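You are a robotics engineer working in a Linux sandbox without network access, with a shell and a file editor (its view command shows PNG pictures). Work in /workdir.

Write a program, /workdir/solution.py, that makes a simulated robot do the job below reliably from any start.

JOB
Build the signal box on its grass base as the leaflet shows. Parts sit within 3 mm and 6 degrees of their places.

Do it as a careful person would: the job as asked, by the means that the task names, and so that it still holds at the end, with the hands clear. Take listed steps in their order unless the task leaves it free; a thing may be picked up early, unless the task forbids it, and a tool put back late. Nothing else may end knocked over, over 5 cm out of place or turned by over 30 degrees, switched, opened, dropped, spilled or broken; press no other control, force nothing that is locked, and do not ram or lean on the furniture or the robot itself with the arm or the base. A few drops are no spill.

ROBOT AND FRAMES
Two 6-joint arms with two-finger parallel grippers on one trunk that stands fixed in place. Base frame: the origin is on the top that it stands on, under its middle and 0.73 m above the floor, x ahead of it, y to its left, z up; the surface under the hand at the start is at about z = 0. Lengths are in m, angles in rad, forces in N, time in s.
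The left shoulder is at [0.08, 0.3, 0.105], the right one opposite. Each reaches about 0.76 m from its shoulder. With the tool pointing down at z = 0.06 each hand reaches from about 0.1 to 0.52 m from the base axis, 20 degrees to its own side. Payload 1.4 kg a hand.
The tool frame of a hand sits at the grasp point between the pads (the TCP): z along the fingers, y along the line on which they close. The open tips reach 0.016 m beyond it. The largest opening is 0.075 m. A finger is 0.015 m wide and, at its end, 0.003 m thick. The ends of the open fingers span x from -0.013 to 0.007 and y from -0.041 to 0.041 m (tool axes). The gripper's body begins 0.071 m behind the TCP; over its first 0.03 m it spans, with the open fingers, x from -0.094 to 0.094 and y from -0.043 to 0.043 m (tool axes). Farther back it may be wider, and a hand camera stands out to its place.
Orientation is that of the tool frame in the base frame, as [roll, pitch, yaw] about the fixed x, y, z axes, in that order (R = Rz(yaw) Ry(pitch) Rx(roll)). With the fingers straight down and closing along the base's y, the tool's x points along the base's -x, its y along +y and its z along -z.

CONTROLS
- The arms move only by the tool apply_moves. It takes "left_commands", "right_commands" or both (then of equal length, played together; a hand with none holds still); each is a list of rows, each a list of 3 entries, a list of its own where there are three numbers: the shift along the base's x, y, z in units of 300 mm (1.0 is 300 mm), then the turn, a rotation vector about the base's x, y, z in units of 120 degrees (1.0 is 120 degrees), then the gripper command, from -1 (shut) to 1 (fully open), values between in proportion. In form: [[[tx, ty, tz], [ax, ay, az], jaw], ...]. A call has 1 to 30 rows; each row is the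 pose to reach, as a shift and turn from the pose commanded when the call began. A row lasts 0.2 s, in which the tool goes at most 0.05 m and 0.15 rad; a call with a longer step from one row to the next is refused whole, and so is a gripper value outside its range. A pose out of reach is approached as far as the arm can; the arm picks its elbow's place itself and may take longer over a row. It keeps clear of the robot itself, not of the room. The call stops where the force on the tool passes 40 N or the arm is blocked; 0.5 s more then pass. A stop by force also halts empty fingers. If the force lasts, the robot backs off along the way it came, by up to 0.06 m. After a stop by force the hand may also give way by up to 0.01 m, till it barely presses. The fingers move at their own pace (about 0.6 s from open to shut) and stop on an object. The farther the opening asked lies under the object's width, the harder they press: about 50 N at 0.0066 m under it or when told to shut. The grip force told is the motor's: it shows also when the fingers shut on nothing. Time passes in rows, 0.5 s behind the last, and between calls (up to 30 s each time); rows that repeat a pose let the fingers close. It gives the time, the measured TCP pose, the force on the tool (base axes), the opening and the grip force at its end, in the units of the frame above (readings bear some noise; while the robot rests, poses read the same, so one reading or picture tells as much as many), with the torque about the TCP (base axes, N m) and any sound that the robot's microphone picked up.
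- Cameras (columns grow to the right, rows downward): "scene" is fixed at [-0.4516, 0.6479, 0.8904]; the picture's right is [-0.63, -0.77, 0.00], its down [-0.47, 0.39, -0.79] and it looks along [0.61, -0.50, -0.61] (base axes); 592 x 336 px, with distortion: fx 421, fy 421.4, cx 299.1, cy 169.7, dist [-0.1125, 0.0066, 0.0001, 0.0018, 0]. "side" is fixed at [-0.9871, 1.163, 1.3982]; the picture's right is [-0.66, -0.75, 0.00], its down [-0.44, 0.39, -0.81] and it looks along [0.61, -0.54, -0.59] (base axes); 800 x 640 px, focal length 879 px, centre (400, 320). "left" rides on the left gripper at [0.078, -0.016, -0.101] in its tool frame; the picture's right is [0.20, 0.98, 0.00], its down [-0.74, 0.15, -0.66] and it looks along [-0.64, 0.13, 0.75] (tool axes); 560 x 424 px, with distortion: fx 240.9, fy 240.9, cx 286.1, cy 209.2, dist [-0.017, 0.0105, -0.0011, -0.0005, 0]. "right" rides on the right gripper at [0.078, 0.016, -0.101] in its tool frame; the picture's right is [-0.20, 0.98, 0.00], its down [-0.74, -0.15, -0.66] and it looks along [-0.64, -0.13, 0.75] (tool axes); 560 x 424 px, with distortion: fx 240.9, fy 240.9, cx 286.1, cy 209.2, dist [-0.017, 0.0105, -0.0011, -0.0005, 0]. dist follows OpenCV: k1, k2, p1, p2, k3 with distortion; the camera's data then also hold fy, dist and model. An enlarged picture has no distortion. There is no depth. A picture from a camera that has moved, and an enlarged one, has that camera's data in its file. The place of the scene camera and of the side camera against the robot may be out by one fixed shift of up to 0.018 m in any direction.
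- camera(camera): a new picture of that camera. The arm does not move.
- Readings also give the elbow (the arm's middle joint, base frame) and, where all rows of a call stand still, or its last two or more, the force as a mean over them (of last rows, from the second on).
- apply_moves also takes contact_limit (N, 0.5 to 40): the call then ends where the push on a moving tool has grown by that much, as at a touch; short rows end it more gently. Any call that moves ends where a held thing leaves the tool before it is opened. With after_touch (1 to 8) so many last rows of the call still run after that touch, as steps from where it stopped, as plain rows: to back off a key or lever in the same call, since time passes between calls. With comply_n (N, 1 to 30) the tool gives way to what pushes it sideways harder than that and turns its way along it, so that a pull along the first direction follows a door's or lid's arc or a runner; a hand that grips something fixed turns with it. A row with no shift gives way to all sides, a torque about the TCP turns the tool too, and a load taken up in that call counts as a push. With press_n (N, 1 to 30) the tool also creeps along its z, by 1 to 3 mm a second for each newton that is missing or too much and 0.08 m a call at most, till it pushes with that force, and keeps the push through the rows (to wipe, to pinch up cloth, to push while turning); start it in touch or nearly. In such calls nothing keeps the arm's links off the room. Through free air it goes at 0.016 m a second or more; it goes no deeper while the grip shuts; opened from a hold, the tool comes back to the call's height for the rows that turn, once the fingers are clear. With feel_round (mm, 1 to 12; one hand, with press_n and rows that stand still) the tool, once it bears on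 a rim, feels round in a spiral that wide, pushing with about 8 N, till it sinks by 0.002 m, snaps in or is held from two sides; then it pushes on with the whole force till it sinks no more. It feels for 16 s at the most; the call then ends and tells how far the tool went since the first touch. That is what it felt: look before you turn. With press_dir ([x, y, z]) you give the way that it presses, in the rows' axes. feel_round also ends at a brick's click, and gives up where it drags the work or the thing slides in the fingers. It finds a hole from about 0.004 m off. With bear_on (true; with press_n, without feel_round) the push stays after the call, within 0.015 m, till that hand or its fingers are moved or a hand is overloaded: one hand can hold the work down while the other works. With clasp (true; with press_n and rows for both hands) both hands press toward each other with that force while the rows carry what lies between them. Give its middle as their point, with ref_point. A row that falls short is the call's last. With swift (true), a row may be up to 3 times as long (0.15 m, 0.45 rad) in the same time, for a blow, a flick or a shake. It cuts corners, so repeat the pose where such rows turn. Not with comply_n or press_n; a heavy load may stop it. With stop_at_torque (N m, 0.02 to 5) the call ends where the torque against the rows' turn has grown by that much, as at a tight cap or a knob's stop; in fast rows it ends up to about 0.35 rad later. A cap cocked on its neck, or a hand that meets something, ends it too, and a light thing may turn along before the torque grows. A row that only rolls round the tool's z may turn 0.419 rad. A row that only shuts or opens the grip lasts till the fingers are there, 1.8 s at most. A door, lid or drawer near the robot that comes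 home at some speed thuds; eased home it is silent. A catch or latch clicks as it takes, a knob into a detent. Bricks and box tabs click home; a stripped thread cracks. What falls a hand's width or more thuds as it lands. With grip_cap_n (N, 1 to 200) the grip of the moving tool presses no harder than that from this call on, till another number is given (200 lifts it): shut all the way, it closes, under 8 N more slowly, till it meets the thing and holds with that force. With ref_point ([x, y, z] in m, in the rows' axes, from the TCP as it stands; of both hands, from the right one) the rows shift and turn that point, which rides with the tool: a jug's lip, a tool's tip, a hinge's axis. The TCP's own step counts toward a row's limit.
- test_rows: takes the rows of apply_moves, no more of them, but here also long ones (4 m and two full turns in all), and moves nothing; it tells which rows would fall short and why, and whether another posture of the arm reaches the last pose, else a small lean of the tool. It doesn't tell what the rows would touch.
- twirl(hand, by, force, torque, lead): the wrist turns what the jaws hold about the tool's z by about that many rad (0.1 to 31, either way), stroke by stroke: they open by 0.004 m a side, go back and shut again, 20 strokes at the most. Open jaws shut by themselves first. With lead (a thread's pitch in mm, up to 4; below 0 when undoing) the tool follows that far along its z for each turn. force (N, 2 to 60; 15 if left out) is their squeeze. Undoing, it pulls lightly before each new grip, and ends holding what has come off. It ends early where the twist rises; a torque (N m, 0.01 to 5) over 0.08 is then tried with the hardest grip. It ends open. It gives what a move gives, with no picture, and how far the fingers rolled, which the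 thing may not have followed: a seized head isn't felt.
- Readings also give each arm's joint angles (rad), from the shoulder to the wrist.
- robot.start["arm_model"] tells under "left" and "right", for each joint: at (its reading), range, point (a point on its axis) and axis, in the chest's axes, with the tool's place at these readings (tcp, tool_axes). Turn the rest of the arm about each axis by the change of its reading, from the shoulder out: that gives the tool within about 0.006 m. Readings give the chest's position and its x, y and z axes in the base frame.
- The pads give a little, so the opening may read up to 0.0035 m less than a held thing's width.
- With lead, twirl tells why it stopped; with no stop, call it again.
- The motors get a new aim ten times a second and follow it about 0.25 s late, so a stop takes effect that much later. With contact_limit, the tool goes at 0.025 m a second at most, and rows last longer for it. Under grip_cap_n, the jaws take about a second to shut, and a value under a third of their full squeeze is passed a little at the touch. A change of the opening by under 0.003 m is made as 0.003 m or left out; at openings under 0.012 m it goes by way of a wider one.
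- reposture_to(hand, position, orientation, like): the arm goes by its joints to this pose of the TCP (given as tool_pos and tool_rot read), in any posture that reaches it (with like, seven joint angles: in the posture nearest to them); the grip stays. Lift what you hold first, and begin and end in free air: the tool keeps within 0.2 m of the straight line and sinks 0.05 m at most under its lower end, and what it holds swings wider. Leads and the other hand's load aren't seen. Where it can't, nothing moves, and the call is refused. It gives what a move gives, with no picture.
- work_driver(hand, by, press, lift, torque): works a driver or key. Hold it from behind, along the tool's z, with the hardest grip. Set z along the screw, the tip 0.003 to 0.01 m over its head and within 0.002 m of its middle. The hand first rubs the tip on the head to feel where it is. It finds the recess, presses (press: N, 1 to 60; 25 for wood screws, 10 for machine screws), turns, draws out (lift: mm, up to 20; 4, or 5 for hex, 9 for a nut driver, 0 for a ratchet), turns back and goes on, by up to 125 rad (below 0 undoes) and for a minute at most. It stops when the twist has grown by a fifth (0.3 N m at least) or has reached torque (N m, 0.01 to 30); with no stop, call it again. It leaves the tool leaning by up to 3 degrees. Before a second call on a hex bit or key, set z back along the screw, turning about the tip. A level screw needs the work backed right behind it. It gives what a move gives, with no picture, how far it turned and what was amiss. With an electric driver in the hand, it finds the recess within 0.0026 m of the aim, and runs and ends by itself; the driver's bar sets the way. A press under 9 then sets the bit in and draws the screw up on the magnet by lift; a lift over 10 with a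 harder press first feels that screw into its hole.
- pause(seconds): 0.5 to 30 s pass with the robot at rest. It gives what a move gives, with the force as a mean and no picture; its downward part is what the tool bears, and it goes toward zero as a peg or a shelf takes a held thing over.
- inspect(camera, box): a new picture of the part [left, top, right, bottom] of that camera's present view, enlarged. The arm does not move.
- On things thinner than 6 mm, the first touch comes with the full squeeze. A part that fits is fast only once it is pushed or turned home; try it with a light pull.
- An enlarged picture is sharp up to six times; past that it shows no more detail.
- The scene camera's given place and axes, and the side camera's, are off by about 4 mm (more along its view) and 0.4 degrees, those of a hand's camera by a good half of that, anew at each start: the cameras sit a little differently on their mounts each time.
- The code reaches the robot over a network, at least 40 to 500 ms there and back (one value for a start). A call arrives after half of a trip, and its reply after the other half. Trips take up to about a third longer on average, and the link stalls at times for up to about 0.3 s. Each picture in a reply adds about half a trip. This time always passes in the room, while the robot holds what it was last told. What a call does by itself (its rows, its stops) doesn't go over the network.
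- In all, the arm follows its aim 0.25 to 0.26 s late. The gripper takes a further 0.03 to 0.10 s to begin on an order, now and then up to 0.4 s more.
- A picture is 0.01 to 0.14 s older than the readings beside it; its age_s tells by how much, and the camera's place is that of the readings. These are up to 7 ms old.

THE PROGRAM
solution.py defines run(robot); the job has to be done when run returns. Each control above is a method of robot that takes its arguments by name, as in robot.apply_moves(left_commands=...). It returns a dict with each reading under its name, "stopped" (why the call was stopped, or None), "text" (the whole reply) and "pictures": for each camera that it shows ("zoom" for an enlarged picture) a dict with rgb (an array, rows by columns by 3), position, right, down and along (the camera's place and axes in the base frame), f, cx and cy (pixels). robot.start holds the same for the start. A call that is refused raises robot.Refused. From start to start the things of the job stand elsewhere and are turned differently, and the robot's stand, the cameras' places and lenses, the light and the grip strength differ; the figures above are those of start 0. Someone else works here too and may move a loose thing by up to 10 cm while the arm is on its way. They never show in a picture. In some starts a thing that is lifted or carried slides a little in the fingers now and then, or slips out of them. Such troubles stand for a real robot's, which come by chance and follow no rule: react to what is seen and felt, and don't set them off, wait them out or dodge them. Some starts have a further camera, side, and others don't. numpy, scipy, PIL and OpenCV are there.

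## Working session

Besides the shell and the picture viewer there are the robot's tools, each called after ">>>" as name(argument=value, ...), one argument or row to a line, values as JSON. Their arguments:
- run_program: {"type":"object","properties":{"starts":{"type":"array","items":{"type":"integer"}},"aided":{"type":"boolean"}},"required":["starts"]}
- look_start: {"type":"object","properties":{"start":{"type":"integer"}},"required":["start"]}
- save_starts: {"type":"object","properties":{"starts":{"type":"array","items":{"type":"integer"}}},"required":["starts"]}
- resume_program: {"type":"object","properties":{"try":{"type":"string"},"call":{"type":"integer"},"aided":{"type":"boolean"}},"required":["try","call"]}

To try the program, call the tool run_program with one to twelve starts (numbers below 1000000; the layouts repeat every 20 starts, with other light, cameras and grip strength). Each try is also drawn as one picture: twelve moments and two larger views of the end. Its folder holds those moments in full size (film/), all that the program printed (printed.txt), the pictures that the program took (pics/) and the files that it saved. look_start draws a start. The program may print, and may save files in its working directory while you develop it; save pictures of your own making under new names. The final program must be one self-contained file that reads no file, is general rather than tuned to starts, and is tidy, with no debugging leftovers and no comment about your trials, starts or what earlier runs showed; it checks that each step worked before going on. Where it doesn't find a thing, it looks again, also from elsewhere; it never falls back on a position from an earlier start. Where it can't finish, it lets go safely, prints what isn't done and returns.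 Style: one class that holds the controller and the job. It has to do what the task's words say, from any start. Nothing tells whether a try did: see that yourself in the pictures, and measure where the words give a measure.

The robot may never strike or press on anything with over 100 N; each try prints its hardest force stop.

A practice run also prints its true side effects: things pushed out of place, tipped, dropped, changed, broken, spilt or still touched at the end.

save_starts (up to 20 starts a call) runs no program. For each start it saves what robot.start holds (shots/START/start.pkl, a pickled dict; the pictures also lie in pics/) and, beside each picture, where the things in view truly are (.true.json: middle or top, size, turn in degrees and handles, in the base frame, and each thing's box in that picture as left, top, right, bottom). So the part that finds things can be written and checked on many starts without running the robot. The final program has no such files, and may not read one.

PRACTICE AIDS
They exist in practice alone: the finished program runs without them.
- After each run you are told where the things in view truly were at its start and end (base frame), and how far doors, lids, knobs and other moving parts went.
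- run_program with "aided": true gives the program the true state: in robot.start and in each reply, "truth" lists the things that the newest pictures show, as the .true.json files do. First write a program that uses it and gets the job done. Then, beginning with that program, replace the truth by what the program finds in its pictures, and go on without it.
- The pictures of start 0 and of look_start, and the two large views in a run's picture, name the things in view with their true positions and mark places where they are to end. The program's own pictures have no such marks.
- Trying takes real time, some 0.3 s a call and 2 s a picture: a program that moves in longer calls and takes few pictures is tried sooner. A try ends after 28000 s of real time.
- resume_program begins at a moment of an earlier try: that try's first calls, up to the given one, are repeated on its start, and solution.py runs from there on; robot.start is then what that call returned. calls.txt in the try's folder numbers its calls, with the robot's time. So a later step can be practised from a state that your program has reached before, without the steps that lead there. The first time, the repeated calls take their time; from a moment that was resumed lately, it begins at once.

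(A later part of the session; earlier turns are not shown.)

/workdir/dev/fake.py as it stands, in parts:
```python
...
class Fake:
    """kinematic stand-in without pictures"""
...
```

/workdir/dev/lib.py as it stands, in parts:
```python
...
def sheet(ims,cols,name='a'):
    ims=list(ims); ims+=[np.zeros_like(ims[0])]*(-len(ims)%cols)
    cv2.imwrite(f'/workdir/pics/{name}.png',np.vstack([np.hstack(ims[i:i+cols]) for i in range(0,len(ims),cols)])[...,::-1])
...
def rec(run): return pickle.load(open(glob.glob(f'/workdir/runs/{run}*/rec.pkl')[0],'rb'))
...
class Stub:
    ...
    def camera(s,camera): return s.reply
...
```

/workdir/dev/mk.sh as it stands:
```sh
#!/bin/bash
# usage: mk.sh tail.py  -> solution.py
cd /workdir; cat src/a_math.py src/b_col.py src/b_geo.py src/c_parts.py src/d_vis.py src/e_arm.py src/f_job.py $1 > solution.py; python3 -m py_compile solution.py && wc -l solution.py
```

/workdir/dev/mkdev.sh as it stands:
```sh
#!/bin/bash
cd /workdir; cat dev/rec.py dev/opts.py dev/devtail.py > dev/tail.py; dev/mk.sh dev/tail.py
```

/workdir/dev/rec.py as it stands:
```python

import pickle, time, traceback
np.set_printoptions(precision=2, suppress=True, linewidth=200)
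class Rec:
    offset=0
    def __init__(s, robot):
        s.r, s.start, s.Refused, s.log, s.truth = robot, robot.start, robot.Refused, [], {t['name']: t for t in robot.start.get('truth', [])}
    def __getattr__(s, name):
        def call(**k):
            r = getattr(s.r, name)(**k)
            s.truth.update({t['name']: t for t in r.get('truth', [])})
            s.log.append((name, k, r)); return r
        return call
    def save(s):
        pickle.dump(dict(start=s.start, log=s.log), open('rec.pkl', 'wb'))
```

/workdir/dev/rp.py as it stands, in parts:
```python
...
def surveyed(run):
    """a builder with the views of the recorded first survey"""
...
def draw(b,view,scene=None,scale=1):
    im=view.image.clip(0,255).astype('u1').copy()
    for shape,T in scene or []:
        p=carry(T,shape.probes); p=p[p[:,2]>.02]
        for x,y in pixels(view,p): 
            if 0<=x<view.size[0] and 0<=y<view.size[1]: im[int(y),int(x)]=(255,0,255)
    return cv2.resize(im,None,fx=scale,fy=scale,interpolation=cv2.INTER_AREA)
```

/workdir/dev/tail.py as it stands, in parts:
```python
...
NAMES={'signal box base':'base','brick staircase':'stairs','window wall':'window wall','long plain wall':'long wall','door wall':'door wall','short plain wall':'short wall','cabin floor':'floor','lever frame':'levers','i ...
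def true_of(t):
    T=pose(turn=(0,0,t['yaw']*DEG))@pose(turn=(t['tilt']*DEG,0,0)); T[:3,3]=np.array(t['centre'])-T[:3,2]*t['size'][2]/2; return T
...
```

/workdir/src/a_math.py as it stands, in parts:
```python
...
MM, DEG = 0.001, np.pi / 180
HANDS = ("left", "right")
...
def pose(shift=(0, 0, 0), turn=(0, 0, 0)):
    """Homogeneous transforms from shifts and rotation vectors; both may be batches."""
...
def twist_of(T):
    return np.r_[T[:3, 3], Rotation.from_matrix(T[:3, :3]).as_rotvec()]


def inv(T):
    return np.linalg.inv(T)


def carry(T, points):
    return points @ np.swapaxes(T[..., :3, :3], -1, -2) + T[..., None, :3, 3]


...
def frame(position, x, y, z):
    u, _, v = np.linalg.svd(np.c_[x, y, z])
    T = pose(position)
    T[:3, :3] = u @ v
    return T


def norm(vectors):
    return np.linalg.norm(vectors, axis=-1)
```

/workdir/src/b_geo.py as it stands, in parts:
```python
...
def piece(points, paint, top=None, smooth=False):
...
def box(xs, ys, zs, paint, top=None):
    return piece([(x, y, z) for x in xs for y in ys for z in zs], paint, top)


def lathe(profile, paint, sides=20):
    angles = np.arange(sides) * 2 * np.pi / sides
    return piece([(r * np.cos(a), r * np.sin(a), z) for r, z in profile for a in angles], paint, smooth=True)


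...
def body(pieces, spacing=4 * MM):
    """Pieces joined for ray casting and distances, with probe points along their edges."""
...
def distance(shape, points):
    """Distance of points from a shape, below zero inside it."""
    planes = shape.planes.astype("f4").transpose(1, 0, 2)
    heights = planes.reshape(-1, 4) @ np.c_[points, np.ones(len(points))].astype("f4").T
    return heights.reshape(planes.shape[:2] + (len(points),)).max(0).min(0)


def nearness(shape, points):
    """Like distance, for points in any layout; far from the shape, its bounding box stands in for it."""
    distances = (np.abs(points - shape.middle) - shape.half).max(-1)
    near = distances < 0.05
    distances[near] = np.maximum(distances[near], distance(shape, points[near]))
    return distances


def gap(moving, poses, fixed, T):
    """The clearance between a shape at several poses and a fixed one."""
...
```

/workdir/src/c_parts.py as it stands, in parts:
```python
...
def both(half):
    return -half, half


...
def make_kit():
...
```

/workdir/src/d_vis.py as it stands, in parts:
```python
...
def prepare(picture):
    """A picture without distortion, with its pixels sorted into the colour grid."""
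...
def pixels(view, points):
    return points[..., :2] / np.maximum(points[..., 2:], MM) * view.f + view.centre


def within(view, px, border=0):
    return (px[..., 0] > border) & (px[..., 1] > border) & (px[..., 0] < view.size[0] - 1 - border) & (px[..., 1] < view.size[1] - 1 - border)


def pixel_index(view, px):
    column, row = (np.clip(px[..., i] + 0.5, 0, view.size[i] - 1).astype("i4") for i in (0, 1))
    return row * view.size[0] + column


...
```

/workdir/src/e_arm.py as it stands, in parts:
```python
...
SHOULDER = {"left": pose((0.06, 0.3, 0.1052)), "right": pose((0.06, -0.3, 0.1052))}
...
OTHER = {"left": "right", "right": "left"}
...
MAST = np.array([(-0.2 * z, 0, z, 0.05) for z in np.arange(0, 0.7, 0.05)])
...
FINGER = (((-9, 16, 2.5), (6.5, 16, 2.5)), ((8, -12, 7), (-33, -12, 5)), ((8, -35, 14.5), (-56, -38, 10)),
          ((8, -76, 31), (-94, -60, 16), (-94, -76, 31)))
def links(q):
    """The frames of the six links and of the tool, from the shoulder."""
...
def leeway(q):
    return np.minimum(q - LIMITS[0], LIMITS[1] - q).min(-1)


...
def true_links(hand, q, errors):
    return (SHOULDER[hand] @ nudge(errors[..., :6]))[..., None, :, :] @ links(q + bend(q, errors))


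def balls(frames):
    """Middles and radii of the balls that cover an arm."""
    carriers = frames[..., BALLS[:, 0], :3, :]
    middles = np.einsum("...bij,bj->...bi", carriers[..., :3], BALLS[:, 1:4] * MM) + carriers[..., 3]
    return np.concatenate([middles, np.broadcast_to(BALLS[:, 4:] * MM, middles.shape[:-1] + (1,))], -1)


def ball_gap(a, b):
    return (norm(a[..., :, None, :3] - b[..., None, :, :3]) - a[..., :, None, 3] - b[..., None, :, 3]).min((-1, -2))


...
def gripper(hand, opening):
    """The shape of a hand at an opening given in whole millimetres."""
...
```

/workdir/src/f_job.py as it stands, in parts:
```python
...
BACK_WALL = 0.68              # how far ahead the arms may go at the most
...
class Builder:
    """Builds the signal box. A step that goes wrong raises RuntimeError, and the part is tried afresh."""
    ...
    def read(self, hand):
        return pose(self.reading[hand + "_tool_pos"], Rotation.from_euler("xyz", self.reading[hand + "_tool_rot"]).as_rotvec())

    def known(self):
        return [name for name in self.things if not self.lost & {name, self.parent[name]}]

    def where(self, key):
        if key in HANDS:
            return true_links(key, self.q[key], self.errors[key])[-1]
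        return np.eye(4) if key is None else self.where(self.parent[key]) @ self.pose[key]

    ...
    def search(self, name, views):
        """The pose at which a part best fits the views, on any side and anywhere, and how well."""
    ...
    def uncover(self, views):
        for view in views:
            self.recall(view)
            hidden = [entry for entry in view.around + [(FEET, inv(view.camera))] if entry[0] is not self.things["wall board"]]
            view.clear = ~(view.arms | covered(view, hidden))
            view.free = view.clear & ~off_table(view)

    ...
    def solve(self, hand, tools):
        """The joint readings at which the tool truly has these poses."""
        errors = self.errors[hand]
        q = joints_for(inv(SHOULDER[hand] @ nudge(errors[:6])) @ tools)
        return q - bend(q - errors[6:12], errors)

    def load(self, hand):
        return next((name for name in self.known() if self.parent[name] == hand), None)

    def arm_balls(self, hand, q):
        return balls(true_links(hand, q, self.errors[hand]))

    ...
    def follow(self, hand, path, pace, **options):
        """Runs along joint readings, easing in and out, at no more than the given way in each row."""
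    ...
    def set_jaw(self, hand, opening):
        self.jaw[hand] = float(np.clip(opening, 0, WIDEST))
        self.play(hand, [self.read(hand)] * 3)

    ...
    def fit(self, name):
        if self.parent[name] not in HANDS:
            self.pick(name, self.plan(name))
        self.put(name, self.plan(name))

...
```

```bash
cd /workdir/dev && cat > ck.py <<'EOF'
from fake import *
def restore(run,call):
    d=glob.glob(f'/workdir/runs/{run}*')[0]; ck=pickle.load(open(f'{d}/ck{call}.pkl','rb')); tr=ck.pop('truth')
    f=Fake(dict(ck['reading'],pictures=ck['lens'])); b=Builder(f); b.__dict__.update(ck); b.setbacks=0
    return b,{NAMES[n]:t for n,t in tr.items() if n in NAMES}
def why(b,hand,q):
    fr=true_links(hand,q[None],b.errors[hand]); sp=balls(fr); T=fr[:,-1]; G=gripper(hand,round(b.reading[hand+'_opening']/MM)); o={}
    o['other']=ball_gap(sp[:,2:],b.arm_balls(OTHER[hand],b.q[OTHER[hand]]))[0]-.01; o['mast']=ball_gap(sp[:,2:],MAST)[0]-.01; o['self']=ball_gap(sp[:,14:],sp[:,:6])[0]+.01
    for nm,(P,r) in (('arm',(sp[0,4:14,:3],sp[0,4:14,3])),('grip',(carry(T[0],G.probes),0))):
        x,y,z=P.T
        for k,v in (('ground',z-b.ground),('front',.9*(np.minimum(b.front+.4*z,BACK_WALL)-x)),('right',y-b.sides[0]),('left',b.sides[1]-y)): o[nm+k]=(v-r).min()
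    for n in b.known():
        if n!=b.load(hand):
            o[n]=min(gap(G,T,b.things[n].solid,b.where(n))[0],(nearness(b.things[n].solid,carry(inv(b.where(n)),sp[0,4:14,:3]))-sp[0,4:14,3]).min())
            if b.load(hand): o[n]=min(o[n],gap(b.things[b.load(hand)].solid,T@b.pose[b.load(hand)],b.things[n].solid,b.where(n))[0])
    k=min(o,key=o.get); return '%s:%.0f'%(k,o[k]*1000)
EOF
cat > t27.py <<'EOF'
from ck import *
for run,call,name in (('018_start45',217,'long wall'),('018_start49',391,'cabin'),('018_start53',146,'short wall'),('018_start54',166,'long wall')):
    b,tr=restore(run,call); tv=b.travel
    def travel(hand,goal):
        try: return tv(hand,goal)
        except RuntimeError:
            start=b.q[hand]; print(run,hand,start,goal,b.q[OTHER[hand]]); print(' ',*[why(b,hand,q) for q in np.linspace(start,goal,10)]); raise
    b.travel=travel; b.observe=lambda *a:[]
    try: b.fit(name)
    except RuntimeError as e: print(e)
EOF
OMP_NUM_THREADS=1 python3 t27.py 2>&1 | tail -20
```

```text
the fingers missed the long wall
018_start49 right [ 0.83 -0.54  2.72 -0.47  0.01  1.44] [ 0.31  0.53  0.92  1.63  0.23 -1.23] [ 0.1  -0.45  1.6   1.3  -0.    0.  ]
  armright:29 floor:33 floor:36 floor:36 cabin:48 cabin:30 cabin:28 cabin:32 leaflet:18 leaflet:39
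the right arm has no free way
Traceback (most recent call last):
  File "/workdir/dev/t27.py", line 3, in <module>
    b,tr=restore(run,call); tv=b.travel
         ~~~~~~~^^^^^^^^^^
  File "/workdir/dev/ck.py", line 3, in restore
    d=glob.glob(f'/workdir/runs/{run}*')[0]; ck=pickle.load(open(f'{d}/ck{call}.pkl','rb')); tr=ck.pop('truth')
                                                            ~~~~^^^^^^^^^^^^^^^^^^^^^^^^^^
FileNotFoundError: [Errno 2] No such file or directory: '/workdir/runs/018_start53/ck146.pkl'
```

```bash
cd /workdir && ls shots/1/pics; python3 -c "
import cv2,numpy as np
a=cv2.imread('shots/1/pics/000_side.png'); b=cv2.imread('shots/1/pics/000_scene.png'); c=cv2.imread('shots/1/pics/000_left.png')
b=cv2.resize(b,(560,318)); r=np.vstack([b,c])[:640]; cv2.imwrite('pics/a.png',np.hstack([a,r]))"
```

```text
000_left.json
000_left.png
000_left.true.json
000_right.json
000_right.png
000_right.true.json
000_scene.json
000_scene.png
000_scene.true.json
000_side.json
000_side.png
000_side.true.json
```

View /workdir/pics/a.png

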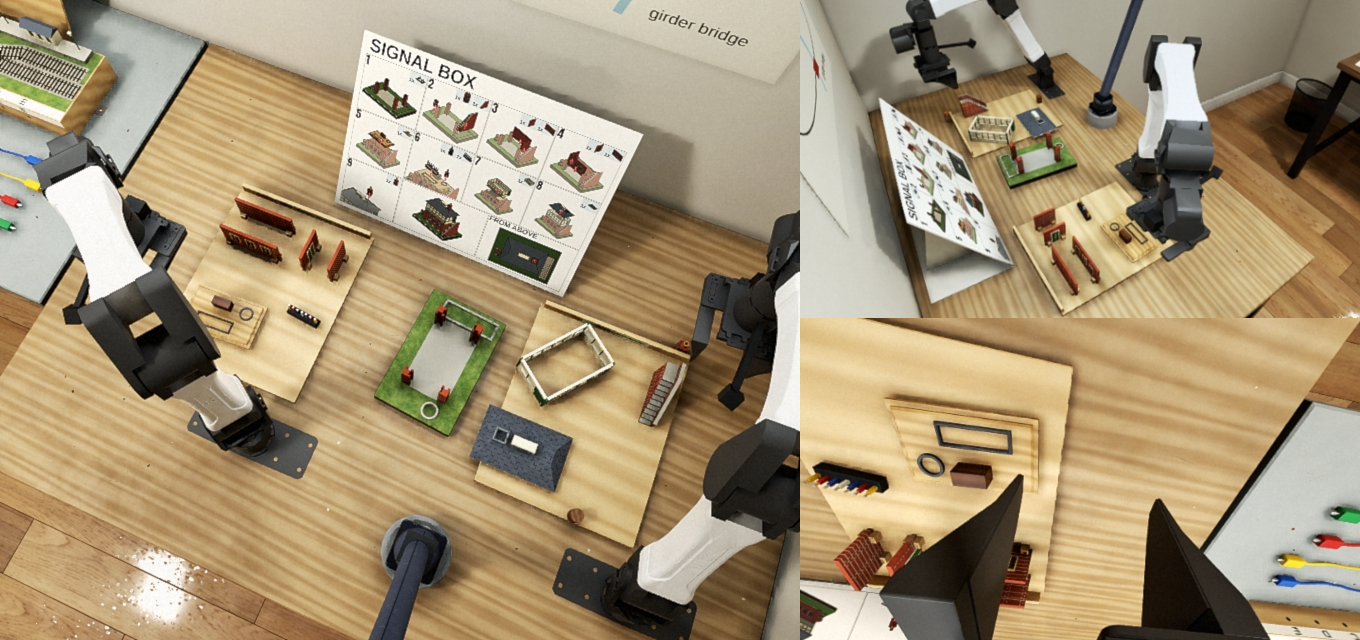

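```bash
cd /workdir/dev && cat > t28.py <<'EOF'
from rp import *
ims=[]
for run,name in [a.split(':') for a in sys.argv[1:]]:
    b,tr=surveyed(run); b.uncover(b.views); T=true_of(tr[name]); P=carry(T,b.kit[name].box); sc=[]
    for v in b.views:
        px=pixels(v,carry(inv(v.camera),P)); ok=within(v,px)&v.free[pixel_index(v,px)]; sc.append(ok.mean()/norm(v.camera[:3,3]-T[:3,3]))
    print(run,name,np.sort(sc)[::-1][:6])
    for i in np.argsort(sc)[::-1][:3]:
        v=b.views[i]; im=draw(b,v,[(b.kit[name].solid,inv(v.camera)@T)]); m=~v.free.reshape(im.shape[:2]); im[m]=im[m]//2+np.uint8([0,0,100]); ims.append(cv2.resize(im,(420,315),interpolation=cv2.INTER_AREA))
sheet(ims,3)
EOF
OMP_NUM_THREADS=1 python3 t28.py 018_start46:cabin 018_start57:cabin 018_start47:roof 2>&1 | tail
```

```text
018_start46 cabin [3.46 2.63 2.44 2.04 1.86 1.71]
018_start57 cabin [2.42 2.21 2.21 2.02 2.02 1.82]
018_start47 roof [1.95 0.59 0.   0.   0.   0.  ]
```

View /workdir/pics/a.png

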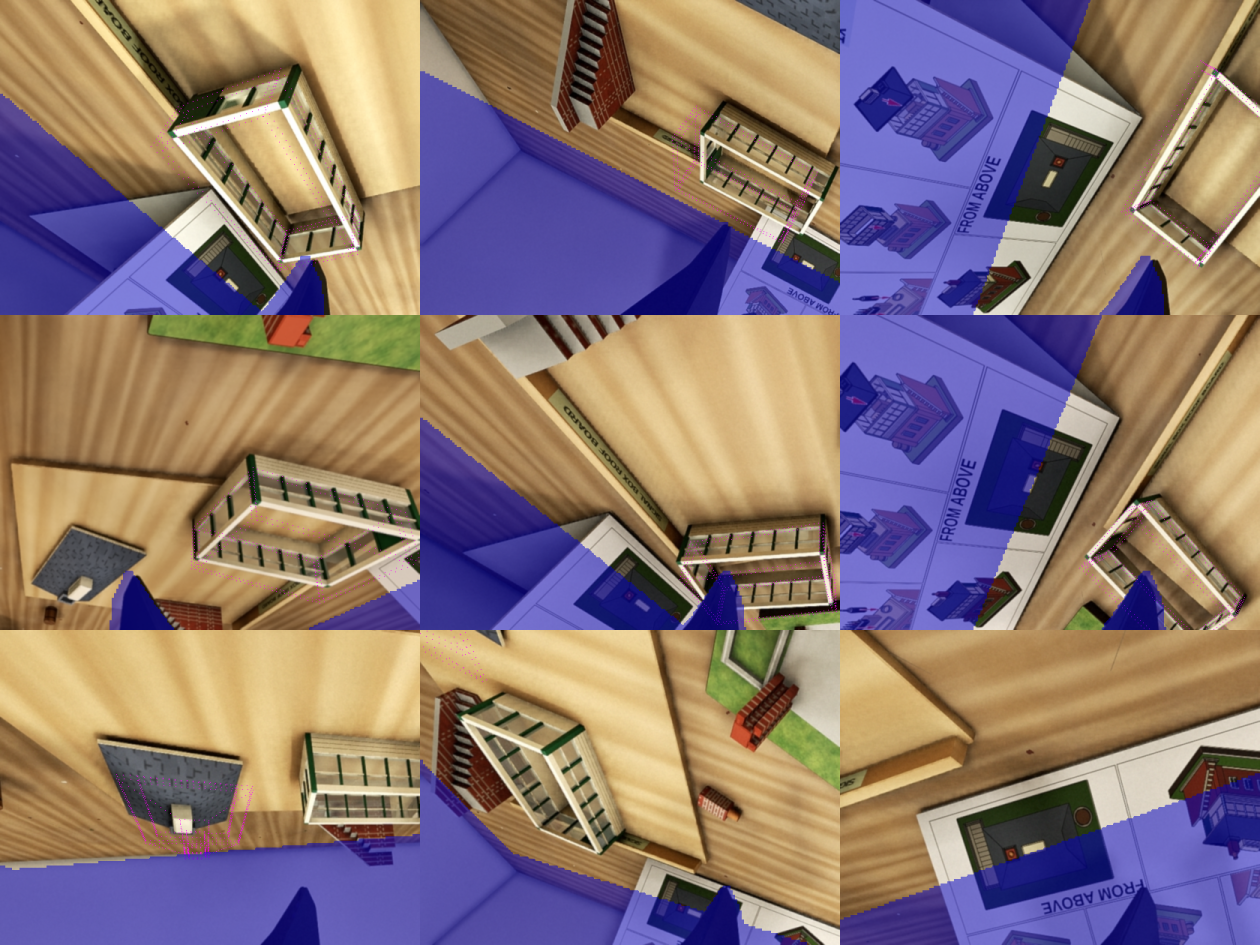

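```bash
cd /workdir/dev && cat > t29.py <<'EOF'
from lib import *
ims=[]
for n,cam,hand in ((1,'side','left'),(1,'side','right'),(3,'side','left'),(6,'scene','left'),(15,'scene','right'),(1,'scene','left')):
    st=pickle.load(open(f'/workdir/shots/{n}/start.pkl','rb')); v=prepare(st['pictures'][cam]); C=inv(v.told); y=SHOULDER[hand][1,3]
    c=pixels(v,carry(C,np.array([[.06,y,.03]])))[0]; s=v.f/norm(v.told[:3,3]-(.06,y,0))*.15; k=210/s
    im=cv2.warpAffine(v.image,np.array([[k,0,210-k*c[0]],[0,k,210-k*c[1]]]),(420,420),flags=cv2.INTER_CUBIC); im=(255*(im.clip(0,255)/255)**.6).astype('u1')
    a=np.linspace(0,6.3,40); P=[np.c_[.06+r*np.cos(a),y+r*np.sin(a),z+0*a] for r,z in ((.04,.005),(.04,.06))]+[np.array([(x,y+yy,.003) for x,yy in ((.025,-.1),(.097,-.1),(.097,.1),(.025,.1),(.025,-.1))])]
    for p in P: cv2.polylines(im,[((pixels(v,carry(C,p))-c)*k+210).astype('i4')],False,(255,0,255),1)
    ims.append(im)
sheet(ims,3)
EOF
python3 t29.py 2>&1 | tail -3
```

```text
(no output)
```

View /workdir/pics/a.png

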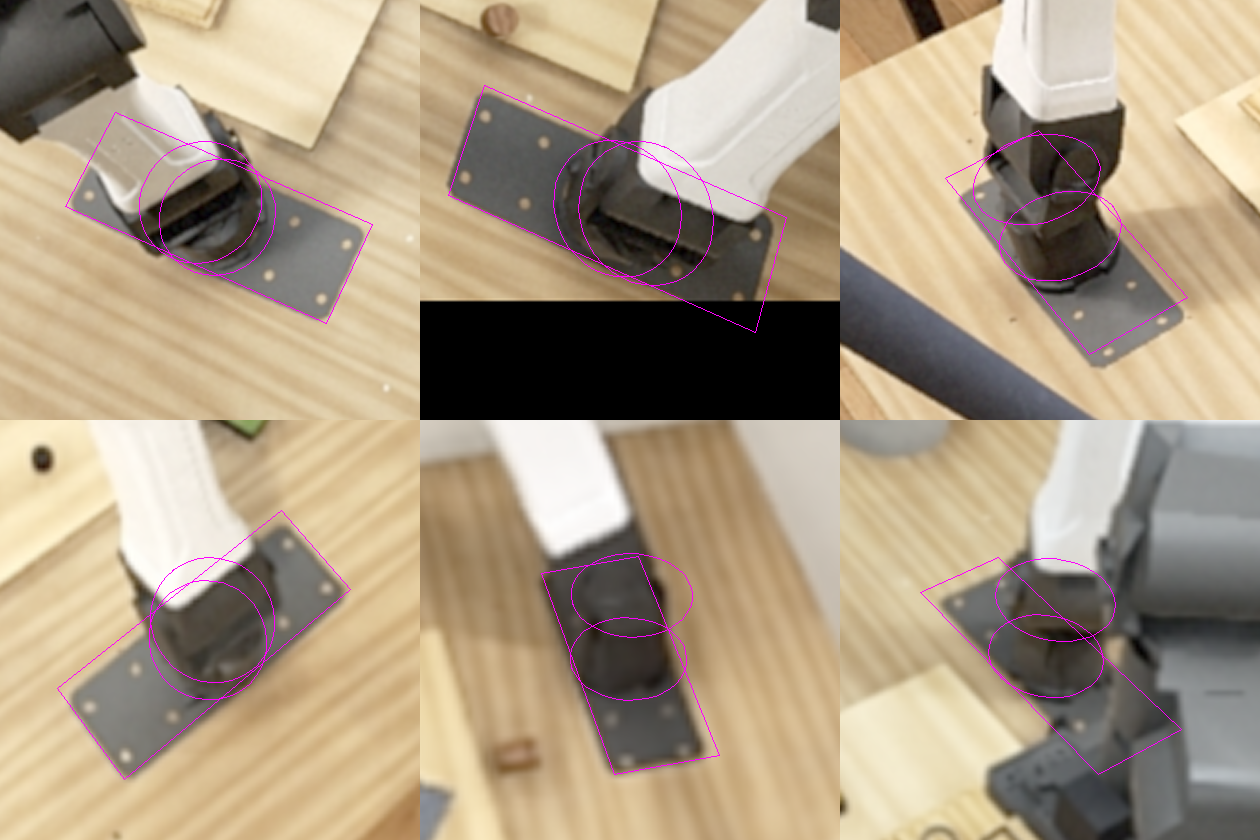

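```bash
cd /workdir/dev && cat > opts.py <<'EOF'
CHEAT=False; VERBOSE=True; RESUME=None; TRACE=()
def rows_to(b,hand,q,n=12):
    start=b.read(hand); P=SHOULDER[hand]@links(np.linspace(b.q[hand],q,n+1)[1:])[:,-1]
    return [[((T[:3,3]-start[:3,3])/.3).tolist(),(twist_of(T@inv(start))[3:]/(120*DEG)).tolist(),-0.2] for T in P]
def main(b):
    b.ground=0
    for h in HANDS: b.errors[h][:]=0
    b.follow('left',np.linspace(b.q['left'],[0.5,-0.3,2.0,1.5,0,0],20),0.04); b.set_jaw('left',0.03)
    rng=np.random.default_rng(0); out=[]
    COL=body([lathe([(38,0),(38,140)],'robot')]); G=gripper('left',30)
    n=0
    while n<150:
        a=rng.uniform(-1.2,1.2); r=rng.uniform(.06,.15)
        R=Rotation.from_euler('ZYZ',rng.uniform((0,115,0),(360,180,360)),degrees=True)
        T=pose((.06+r*np.cos(a),.3+r*np.sin(a),.025),R.as_rotvec()); q=b.solve('left',T)
        if leeway(q)<.05 or carry(T,G.probes)[:,2].min()<0: continue
        g=gap(G,T[None],COL,pose((.06,.3,0)))[0]; sp=b.arm_balls('left',q)
        up=(nearness(G,carry(inv(T),sp[1:6,:3]))-sp[1:6,3]).min()
        if not -.01<min(g,up)<.06: continue
        rep=b.robot.test_rows(left_commands=rows_to(b,'left',q)); n+=1
        out.append((q,T,g,up,ball_gap(sp[14:],sp[:6]),{k:v for k,v in rep.items() if k not in('pictures','truth')}))
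    pickle.dump(out,open('self.pkl','wb')); print(out[0][-1])
EOF
cd ..; dev/mkdev.sh
```

```text
1620 solution.py
```

>>> run_program(
  starts=[41],
  aided=true,
)

```text
start 41: the program ran to its end; ended at 52 s after 153 calls; force stops 0; side effects: none; picture: runs/019_start41/film.png
truly, at the start (base frame, m): signal box base middle [0.282, 0.075, 0.035], turned -5.0 degrees; brick staircase middle [0.354, -0.253, 0.047], turned -90.0 degrees; window wall middle [0.339, 0.437, 0.035], turned -90.0 degrees; long plain wall middle [0.392, 0.437, 0.035], turned -90.0 degrees; door wall middle [0.364, 0.343, 0.035], turned 0.0 degrees; short plain wall middle [0.364, 0.293, 0.035], turned 0.0 degrees; cabin floor middle [0.212, 0.427, 0.025], turned -87.0 degrees; lever frame middle [0.262, 0.307, 0.023], turned -96.0 degrees; iron stove middle [0.105, 0.356, 0.017], turned 1.0 degrees; glazed cabin middle [0.346, -0.106, 0.03], turned 141.0 degrees; slate roof middle [0.202, -0.089, 0.028], turned 90.0 degrees; brick chimney middle [0.45, -0.269, 0.019], turned 180.0 degrees; water butt middle [0.138, -0.195, 0.021], turned 64.0 degrees; signal box roof board middle [0.284, -0.165, 0.013], turned -90.0 degrees; signal box wall board middle [0.284, 0.385, 0.013], turned -90.0 degrees; green plug middle [0.214, 0.854, 0.007], turned -90.0 degrees
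truly, at the end (base frame, m): signal box base middle [0.282, 0.075, 0.035], turned -5.0 degrees; brick staircase middle [0.354, -0.253, 0.047], turned -90.0 degrees; window wall middle [0.339, 0.437, 0.035], turned -90.0 degrees; long plain wall middle [0.392, 0.437, 0.035], turned -90.0 degrees; door wall middle [0.364, 0.343, 0.035], turned 0.0 degrees; short plain wall middle [0.364, 0.293, 0.035], turned 0.0 degrees; cabin floor middle [0.212, 0.427, 0.025], turned -87.0 degrees; lever frame middle [0.262, 0.307, 0.023], turned -96.0 degrees; iron stove middle [0.105, 0.356, 0.017], turned 1.0 degrees; glazed cabin middle [0.346, -0.106, 0.03], turned 141.0 degrees; slate roof middle [0.202, -0.089, 0.028], turned 90.0 degrees; brick chimney middle [0.45, -0.269, 0.019], turned 180.0 degrees; water butt middle [0.138, -0.195, 0.021], turned 64.0 degrees; signal box wall board middle [0.284, 0.385, 0.013], turned -90.0 degrees; signal box roof board middle [0.284, -0.165, 0.013], turned -90.0 degrees; signal box leaflet middle [0.565, 0.139, 0.133], turned -92.0 degrees
{'stopped': None, 'text': "left hand would fall short: row 4, 5, 6, 7, 8, 9, 10, 11, 12 (row 4: the arm would meet the robot's body; short by 0.009 m and 0.035 rad; another posture of the arm reaches the last pose)", 'left hand would fall short': "row 4, 5, 6, 7, 8, 9, 10, 11, 12 (row 4: the arm would meet the robot's body; short by 0.009 m and 0.035 rad; another posture of the arm reaches the last pose)"}
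cpu 0 seated 0 worst (np.float64(397.8), 85, 0, 'window wall') [(np.float64(262.1), 0, 0, 'butt'), (np.float64(312.3), 85, 0, 'stairs'), (np.float64(224.6), 85, 0, 'short wall'), (np.float64(347.8), 85, 0, 'long wall'), (np.float64(296.9), 85, 0, 'door wall'), (np.float64(397.8), 85, 0, 'window wall'), (np.float64(363.3), 82, 0, 'floor'), (np.float64(353.3), 0, 0, 'stove'), (np.float64(258.1), 89, 0, 'levers'), (np.float64(203.0), 146, 0, 'cabin'), (np.float64(210.5), 95, 0, 'roof'), (np.float64(391.1), 5, 0, 'chimney')] []
```

```bash
cd /workdir/dev && cat > t30.py <<'EOF'
from lib import *
import re
out=pickle.load(open('/workdir/runs/019_start41/self.pkl','rb'))
print(set(re.sub(r'[\d.]+(, )?','',o[-1]['text']) for o in out))
b=Builder(Stub(rec('019_start41')['start'])); b.errors['left'][:]=0
COL=body([lathe([(38,0),(38,140)],'robot')]); G=gripper('left',30); q0=np.array([0.5,-0.3,2.0,1.5,0,0]); X=[]
for q,T,g,up,bg,rep in out:
    m=re.search(r'short: row (\d+)',rep['text']); first=int(m[1]) if m else 13
    Q=np.linspace(q0,q,13)
    for i in range(1,min(first,12)+1):
        fr=true_links('left',Q[i],b.errors['left']); sp=balls(fr); T=fr[-1]
        base=carry(inv(T),np.array([(.06,.3,z) for z in (.02,.05,.08,.11)]))
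        ups=carry(inv(T)@fr[1],np.array([(0,0,z) for z in np.linspace(0,.26,14)])); d=distance(G,ups); db=distance(G,base)
        X.append((i==first,db.min()*1000,d.min()*1000,ball_gap(sp[14:],sp[:6])*1000,*Q[i],*(ups[d.argmin()]*1000),d.argmin()))
X=np.array(X); bad=X[:,0]>0; print(bad.sum(),len(X))
for k,nm in ((1,'col'),(2,'upper'),(3,'balls')): print(nm,np.percentile(X[bad,k],[0,10,50,90,100]),np.percentile(X[~bad,k],[0,1,10,50]))
m=np.minimum(X[:,1],X[:,2]); print(X[bad][np.argsort(-m[bad])[:10]]); print(X[~bad][np.argsort(m[~bad])[:10]])
EOF
python3 t30.py 2>&1 | tail -40 | cut -c1-250
```

```text
{"left hand would fall short: row  (row : the arm would meet the robot's body; short by  m and  rad; no clear posture reaches the last pose from here; it does with the tool turned by [-] rad about the base axes)", 'left hand would fall short: row  (r
25 1701
col [35.6  49.12 57.3  81.31 92.35] [34.88 41.43 53.09 68.91]
upper [11.02 15.19 43.85 69.09 80.79] [14.29 17.92 23.71 43.92]
balls [-19.08 -17.3   -6.81  29.59  39.99] [-42.18 -34.31 -17.72  -0.04]
[[   1.     84.24   80.79   36.39   -1.38    0.14    2.03    1.52   -0.03    1.3    -0.6  -138.79  -11.02    0.  ]
 [   1.     92.35   77.07   39.99   -1.28    0.19    1.99    1.61   -0.04    1.66  -49.39 -135.07    6.79    0.  ]
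 [   1.     85.32   72.68   37.17   -1.44    0.21    2.04    1.6     0.24    1.42  -64.04 -130.68   -5.91    0.  ]
 [   1.     70.97   63.7    19.4    -0.99   -0.07    2.16    1.47    0.11   -1.32    1.75  121.7   -33.34    0.  ]
 [   1.     74.57   61.15   18.58   -1.16    0.36    2.      1.7     0.05    1.69  -66.6  -119.15   -1.21    1.  ]
 [   1.     63.38   60.87   13.1    -1.06   -0.02    2.24    1.45    0.31    1.23  -39.83 -118.87  -51.76    0.  ]
 [   1.     76.93   57.32    3.25    1.45   -0.49    2.35    1.28    0.02   -1.38  -19.4   115.32  -80.21    0.  ]
 [   1.     70.11   54.93    4.02    1.21   -0.43    2.31    1.38    0.22   -1.68  -32.93  112.93  -65.11    0.  ]
 [   1.     62.09   51.96    0.52    1.06   -0.39    2.29    1.39   -0.22    1.45   -7.72 -109.96  -62.01    0.  ]
 [   1.     58.75   51.84   10.28    1.02   -0.13    2.19    1.47    0.23   -1.34   13.54  109.84  -39.41    0.  ]]
[[   0.     57.38   14.29  -14.73    0.08   -0.31    2.09    1.4    -0.      0.26  135.31  -47.45 -109.85    4.  ]
 [   0.     57.99   14.84  -10.49    0.47   -0.19    2.08    1.4     0.09    0.26  135.24  -52.84 -110.41    4.  ]
 [   0.     58.49   15.74  -12.25   -0.04   -0.22    2.08    1.44    0.01    0.29  130.33  -52.53 -102.32    4.  ]
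 [   0.     61.68   15.84  -12.15    0.37   -0.34    2.06    1.48   -0.07    0.3   136.2   -52.61 -112.2     5.  ]
 [   0.     63.56   16.13   -9.65    0.19   -0.24    2.05    1.49    0.06    0.25  137.66  -49.06 -109.68    5.  ]
 [   0.     67.46   16.42  -10.01    0.18   -0.19    2.04    1.49   -0.05    0.29  138.16  -51.12 -109.81    5.  ]
 [   0.     59.43   16.44  -13.55    0.25   -0.34    2.08    1.43   -0.08    0.3   133.33  -49.86 -104.53    4.  ]
 [   0.     58.65   16.69  -11.36    0.23   -0.32    2.07    1.44    0.      0.29  132.    -52.5  -102.72    4.  ]
 [   0.     57.75   16.84  -15.85    0.51   -0.32    2.08    1.44    0.04    0.23  132.62  -44.63 -103.18    4.  ]
 [   0.     64.75   17.07  -13.39    0.33   -0.3     2.05    1.49    0.01    0.22  139.61  -42.16 -110.42    5.  ]]
```

```bash
cd /workdir/dev && cat > t31.py <<'EOF'
from lib import *
import re
out=pickle.load(open('/workdir/runs/019_start41/self.pkl','rb'))
b=Builder(Stub(rec('019_start41')['start'])); b.errors['left'][:]=0
G=gripper('left',30); q0=np.array([0.5,-0.3,2.0,1.5,0,0]); Ts=[];bad=[];Qs=[]
for q,T,g,up,bg,rep in out:
    m=re.search(r'short: row (\d+)',rep['text']); first=int(m[1]) if m else 13
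    Q=np.linspace(q0,q,13)
    for i in range(1,min(first,12)+1): Ts.append(true_links('left',Q[i],b.errors['left'])[-1]); bad.append(i==first); Qs.append(Q[i])
Ts,bad,Qs=np.array(Ts),np.array(bad),np.array(Qs)
GG=body([piece([(x,s*(15+y),z) for x,z,t in a+c for y in (0,t)],'robot') for s in (1,-1) for a,c in zip(FINGER,FINGER[1:])]+[box((-97,12),both(58),(-117,-60),'robot')],spacing=.004)
for h in (40,60,80,100):
    F=body([piece([(x,y,0) for x in both(36) for y in both(100)]+[(36*np.cos(a),36*np.sin(a),h) for a in np.arange(12)*np.pi/6],'robot')])
    g=gap(GG,Ts,F,pose((.06,.3,0)))*1000; print(h,np.sort(g[bad]).round(),np.sort(g[~bad])[:8].round())
print(np.c_[Qs[bad],g[bad]][np.argsort(-g[bad])[:12]])
EOF
python3 t31.py 2>&1 | tail -40 | cut -c1-250
```

```text
40 [ 4.  5.  7.  7.  9.  9. 13. 18. 20. 30. 33. 38. 46. 48. 50. 50. 50. 52. 60. 60. 67. 68. 70. 71. 74.] [-2.  3.  7.  9. 10. 11. 11. 11.]
60 [-3.  3.  3.  4.  5.  8. 13. 15. 19. 28. 33. 34. 45. 46. 50. 50. 50. 52. 60. 60. 67. 68. 70. 71. 74.] [-4. -1.  3.  5.  7.  8.  8.  8.]
80 [-5.  0.  0.  3.  4.  8. 13. 13. 18. 25. 26. 32. 39. 46. 50. 50. 50. 52. 60. 60. 67. 68. 70. 71. 74.] [-4. -1.  3.  4.  5.  6.  6.  7.]
100 [-5. -2. -2.  0.  3.  7. 12. 13. 16. 18. 24. 29. 35. 46. 50. 50. 50. 52. 60. 60. 67. 68. 70. 71. 74.] [-4. -1.  3.  3.  5.  5.  6.  7.]
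[[-0.03 -0.25  2.09  1.37  0.11  0.21 74.35]
 [ 0.09 -0.29  2.1   1.4  -0.01  0.29 71.11]
 [ 0.17 -0.35  2.1   1.4  -0.1   0.4  70.23]
 [ 0.2  -0.26  2.1   1.41  0.04  0.24 68.34]
 [-0.03 -0.32  2.11  1.38 -0.01  0.33 66.96]
 [-0.04 -0.28  2.1   1.42 -0.04  0.32 60.09]
 [ 0.37 -0.4   2.12  1.4   0.03  0.26 59.53]
 [ 0.46 -0.42  2.14  1.41 -0.05  0.5  52.33]
 [ 0.52 -0.33  2.11  1.41  0.05  0.31 50.15]
 [ 0.65 -0.34  2.1   1.39 -0.04  0.25 50.02]
 [ 0.61 -0.35  2.08  1.41 -0.06  0.21 50.01]
 [ 0.74 -0.33  2.1   1.43 -0.13  0.39 46.27]]
```

```bash
cd /workdir && sed -n '/^65 > put/,/^1[01][0-9] ==/p' runs/018_start51/log.txt | cut -c1-130 | head -24; echo ...; sed -n '/^465 > put/,$p' runs/018_start51/log.txt | cut -c1-130| head -20; echo; sed -n '/== fit butt/,/> put butt/p' runs/018_start53/log.txt | cut -c1-130 | head -30; cd dev; cat > t32.py <<'EOF'
from lib import *
run,name=sys.argv[1:3]; R=rec(run); last=None
for i,(n,k,r) in enumerate(R['log']):
    for t in r.get('truth',[]):
        if NAMES.get(t['name'])==name and int(sys.argv[3])<=i+1<=int(sys.argv[4]):
            x=(t['centre'],t['yaw'],t['tilt'])
            if x!=last: print(i+1,*x); last=x
    if n=='apply_moves' and int(sys.argv[3])<=i+1<=int(sys.argv[4]) and len(sys.argv)>5:
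        h=[h for h in HANDS if h+'_commands' in k][0]; print(i+1,h,len(k[h+'_commands']),r[h+'_tool_pos'],r[h+'_opening'],r['time'],r['stopped'],r.get('sound'))
EOF
python3 t32.py 018_start51 butt 64 70 1; python3 t32.py 018_start51 chimney 464 472 1;  python3 t32.py 018_start53 butt 50 75
```

```text
65 > put butt
66 !! the butt has slipped out of the fingers
66 > recover
66 > refind butt
66 > seek
73 search butt 0.51 [-4. 0. 2. 1.]
73 > fit butt
73 == fit butt
73 plan butt left cost 3.7 seat [0. -3. 24.] dir [0. 0.26 -0.97] w 0.0194 3.4s
73 > pick butt
79 settle 2 0.4
81 reach z 32.9 [-1. -0.8 0.6] F [3.8 -0.9 -0.1] op 28.6
82 reach z 27.9 [-0.4 0.2 0.2] F [2.8 -2.1 0.2] op 28.6
84 reach z 52.8 [2.5 -1.3 3.1] F [-1. 1.2 -1.1] op 18.3
84 plan butt left cost 1.2 seat [-0. -4. 24.] dir [-0. 0.27 -0.96] w 0.0194 0.1s
84 > put butt
92 rel Pbo Pbo [-4. -0.5 69.3] [0.7 0.5 0.6] err [-1. -0. 1.3] tilt 1
94 settle 2 0.4
95 obs l zoom base butt(MISS)
96 rel bo Pbo [-0.8 1.3 8.2] [-0.2 0.2 -0.3] err [-0.8 -0.2 1.2] tilt 1
97 settle 1 0.4
98 reach z 40.4 [-0. -0.1 3.] F [-0.4 0.8 2.2] op 18.3
100 rel bo Pbo [0.2 0.6 0.4] [0.2 -0.1 0.] err [-0.8 0.1 0.4] tilt 1
102 reach z 68.5 [1.4 -1.3 -3.2] F [-0.7 0.9 0.2] op 28.3
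...
465 > put chimney
466 !! the chimney has slipped out of the fingers
466 > recover
467 reach z 134.9 [0.5 -0.4 -2.3] F [0.3 0. -0.8] op 0.0
467 > refind chimney
467 > seek
473 search chimney 0.81 [-6. -2. 7. 1.]
473 > fit chimney
473 == fit chimney
473 plan chimney right cost 6.3 seat [0. 14. 27.] dir [0. -0.87 -0.5] w 0.014 0.0s
473 > pick chimney
477 settle 1 1.1
479 reach z 27.7 [-0. -0.8 -0.] F [-0.2 -0.6 0.9] op 27.8
480 reach z 22.7 [-1.7 0.3 -0.8] F [0.2 0.2 0.1] op 27.8
482 reach z 62.0 [2.6 1.5 -1.9] F [0. 0.2 -0.8] op 12.9
482 plan chimney right cost 3.1 seat [1. 13. 28.] dir [-0. -0.87 -0.5] w 0.014 0.0s
482 > put chimney
489 rel Po Po [-0.2 3.4 68.3] [2.6 0.5 -0.] err [0.3 0.4 1.] tilt 1
491 settle 2 0.9
493 rel o Po [1.9 -0.6 10.6] [-0. 0.2 0.4] err [-0.1 0.5 0.1] tilt 2

57 == fit butt
57 plan butt left cost 1.2 seat [0. -0. 25.] dir [0.13 -0.03 -0.99] w 0.0194 1.3s
57 > pick butt
63 settle 2 0.9
65 reach z 33.3 [0.3 3.1 11.3] F [0.6 -1.2 2.8] op 33.0
66 reach z 28.3 [0.4 3.1 16.3] F [-0.2 -1.9 1.2] op 33.0
67 !! the fingers missed the butt
67 > recover
69 reach z 106.7 [0.2 -1.5 0.5] F [0.8 1.9 -1.1] op 25.2
69 > fit butt
69 == fit butt
69 plan butt left cost 1.2 seat [-0. -0. 25.] dir [-0.11 -0.07 -0.99] w 0.0194 0.7s
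69 > pick butt
75 settle 2 1.0
77 reach z 33.7 [-0.2 0.8 -1.6] F [0.4 -1.5 -0.2] op 33.0
78 reach z 28.7 [0.2 -0.2 2.6] F [-1.1 2.4 0.4] op 33.0
80 reach z 71.7 [1.3 -2.7 -0.1] F [-1.1 2.3 0.] op 18.4
80 plan butt left cost 0.0 seat [-0. -1. 28.] dir [-0.11 -0.07 -0.99] w 0.0194 0.0s
80 > put butt
64 [0.108, -0.15, 0.013] -8.0 0
64 left 3 [0.1012, -0.1539, 0.0378] 0.0184 148.2 None None
65 [0.108, -0.153, 0.051] -8.0 1
65 left 11 [0.102, -0.1553, 0.076] 0.0184 151.1 None None
66 [0.474, 0.003, 0.013] -180.0 1
66 left 30 [0.4504, 0.0608, 0.2209] 0.0 157.8 stopped in row 30 (left hand): the held thing left the tool; the commanded pose is now the measured one None
67 [0.474, 0.003, 0.013] 179.0 0
67 left 15 [0.3108, 0.324, 0.2314] 0.0 161.5 None None
68 right 22 [0.4311, -0.0351, 0.191] 0.075 166.6 None None
464 [0.307, -0.368, 0.007] 152.0 90
464 right 3 [0.3073, -0.3741, 0.0195] 0.0129 1016.7 None None
465 [0.308, -0.369, 0.044] -23.0 90
465 right 11 [0.3082, -0.3739, 0.0574] 0.0129 1019.5 None None
466 [0.298, -0.434, 0.007] 174.0 90
466 right 30 [0.3454, -0.3299, 0.076] 0.0 1022.2 stopped in row 10 (right hand): the held thing left the tool; the commanded pose is now the measured one None
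467 right 15 [0.346, -0.3302, 0.1337] 0.0 1025.8 None None
468 right 16 [0.3354, -0.2689, 0.1791] 0.0 1029.7 None None
471 right 16 [0.237, -0.3751, 0.2151] 0.0 1033.9 None None
50 [0.124, -0.185, 0.013] 7.0 0
67 [0.125, -0.184, 0.013] 8.0 0
```

```bash
cd /workdir/dev && cat > t33.py <<'EOF'
from lib import *
kit=make_kit(); ims=[]
def best(runs,name,n,cond=lambda t:True):
    c=[]
    for run in runs:
        R=rec(run); tr={}
        for i,(nm,k,r) in enumerate(R['log']):
            for t in r.get('truth',[]): tr[NAMES.get(t['name'])]=t
            if nm=='inspect' and name in tr and cond(tr[name]):
                p=r['pictures']['zoom']; C=frame(p['position'],p['right'],p['down'],p['along']); s=carry(inv(C),np.array([tr[name]['centre']]))[0]; px=s[:2]/s[2]*p['f']+(p['cx'],p['cy'])
                d=(C[:3,3]-tr[name]['centre']); d/=norm(d); side=np.hypot(*d[:2]) if 'wall' not in name else abs(d@true_of(tr[name])[:3,1])
                if s[2]>0 and 100<px[0]<460 and 80<px[1]<340: c.append((p['f']/s[2]*(side**2 if tr[name]['tilt']<30 else 1),p['rgb'],px,p['f']/s[2]))
    c.sort(key=lambda x:-x[0])
    for _,im,px,sc in c[:n]:
        k=420/(sc*max(tr[name]['size'])*1.7); ims.append(cv2.warpAffine(im,np.array([[k,0,210-k*px[0]],[0,k,210-k*px[1]]]),(420,420),flags=cv2.INTER_CUBIC))
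best(['018_start44'],'short wall',1); best(['018_start44'],'long wall',1); best(['018_start44'],'window wall',1); best(['018_start51'],'butt',1); best(['018_start55','018_start46','011_start32'],'butt',2)
sheet(ims,3)
EOF
python3 t33.py 2>&1 | tail -3
```

```text
(no output)
```

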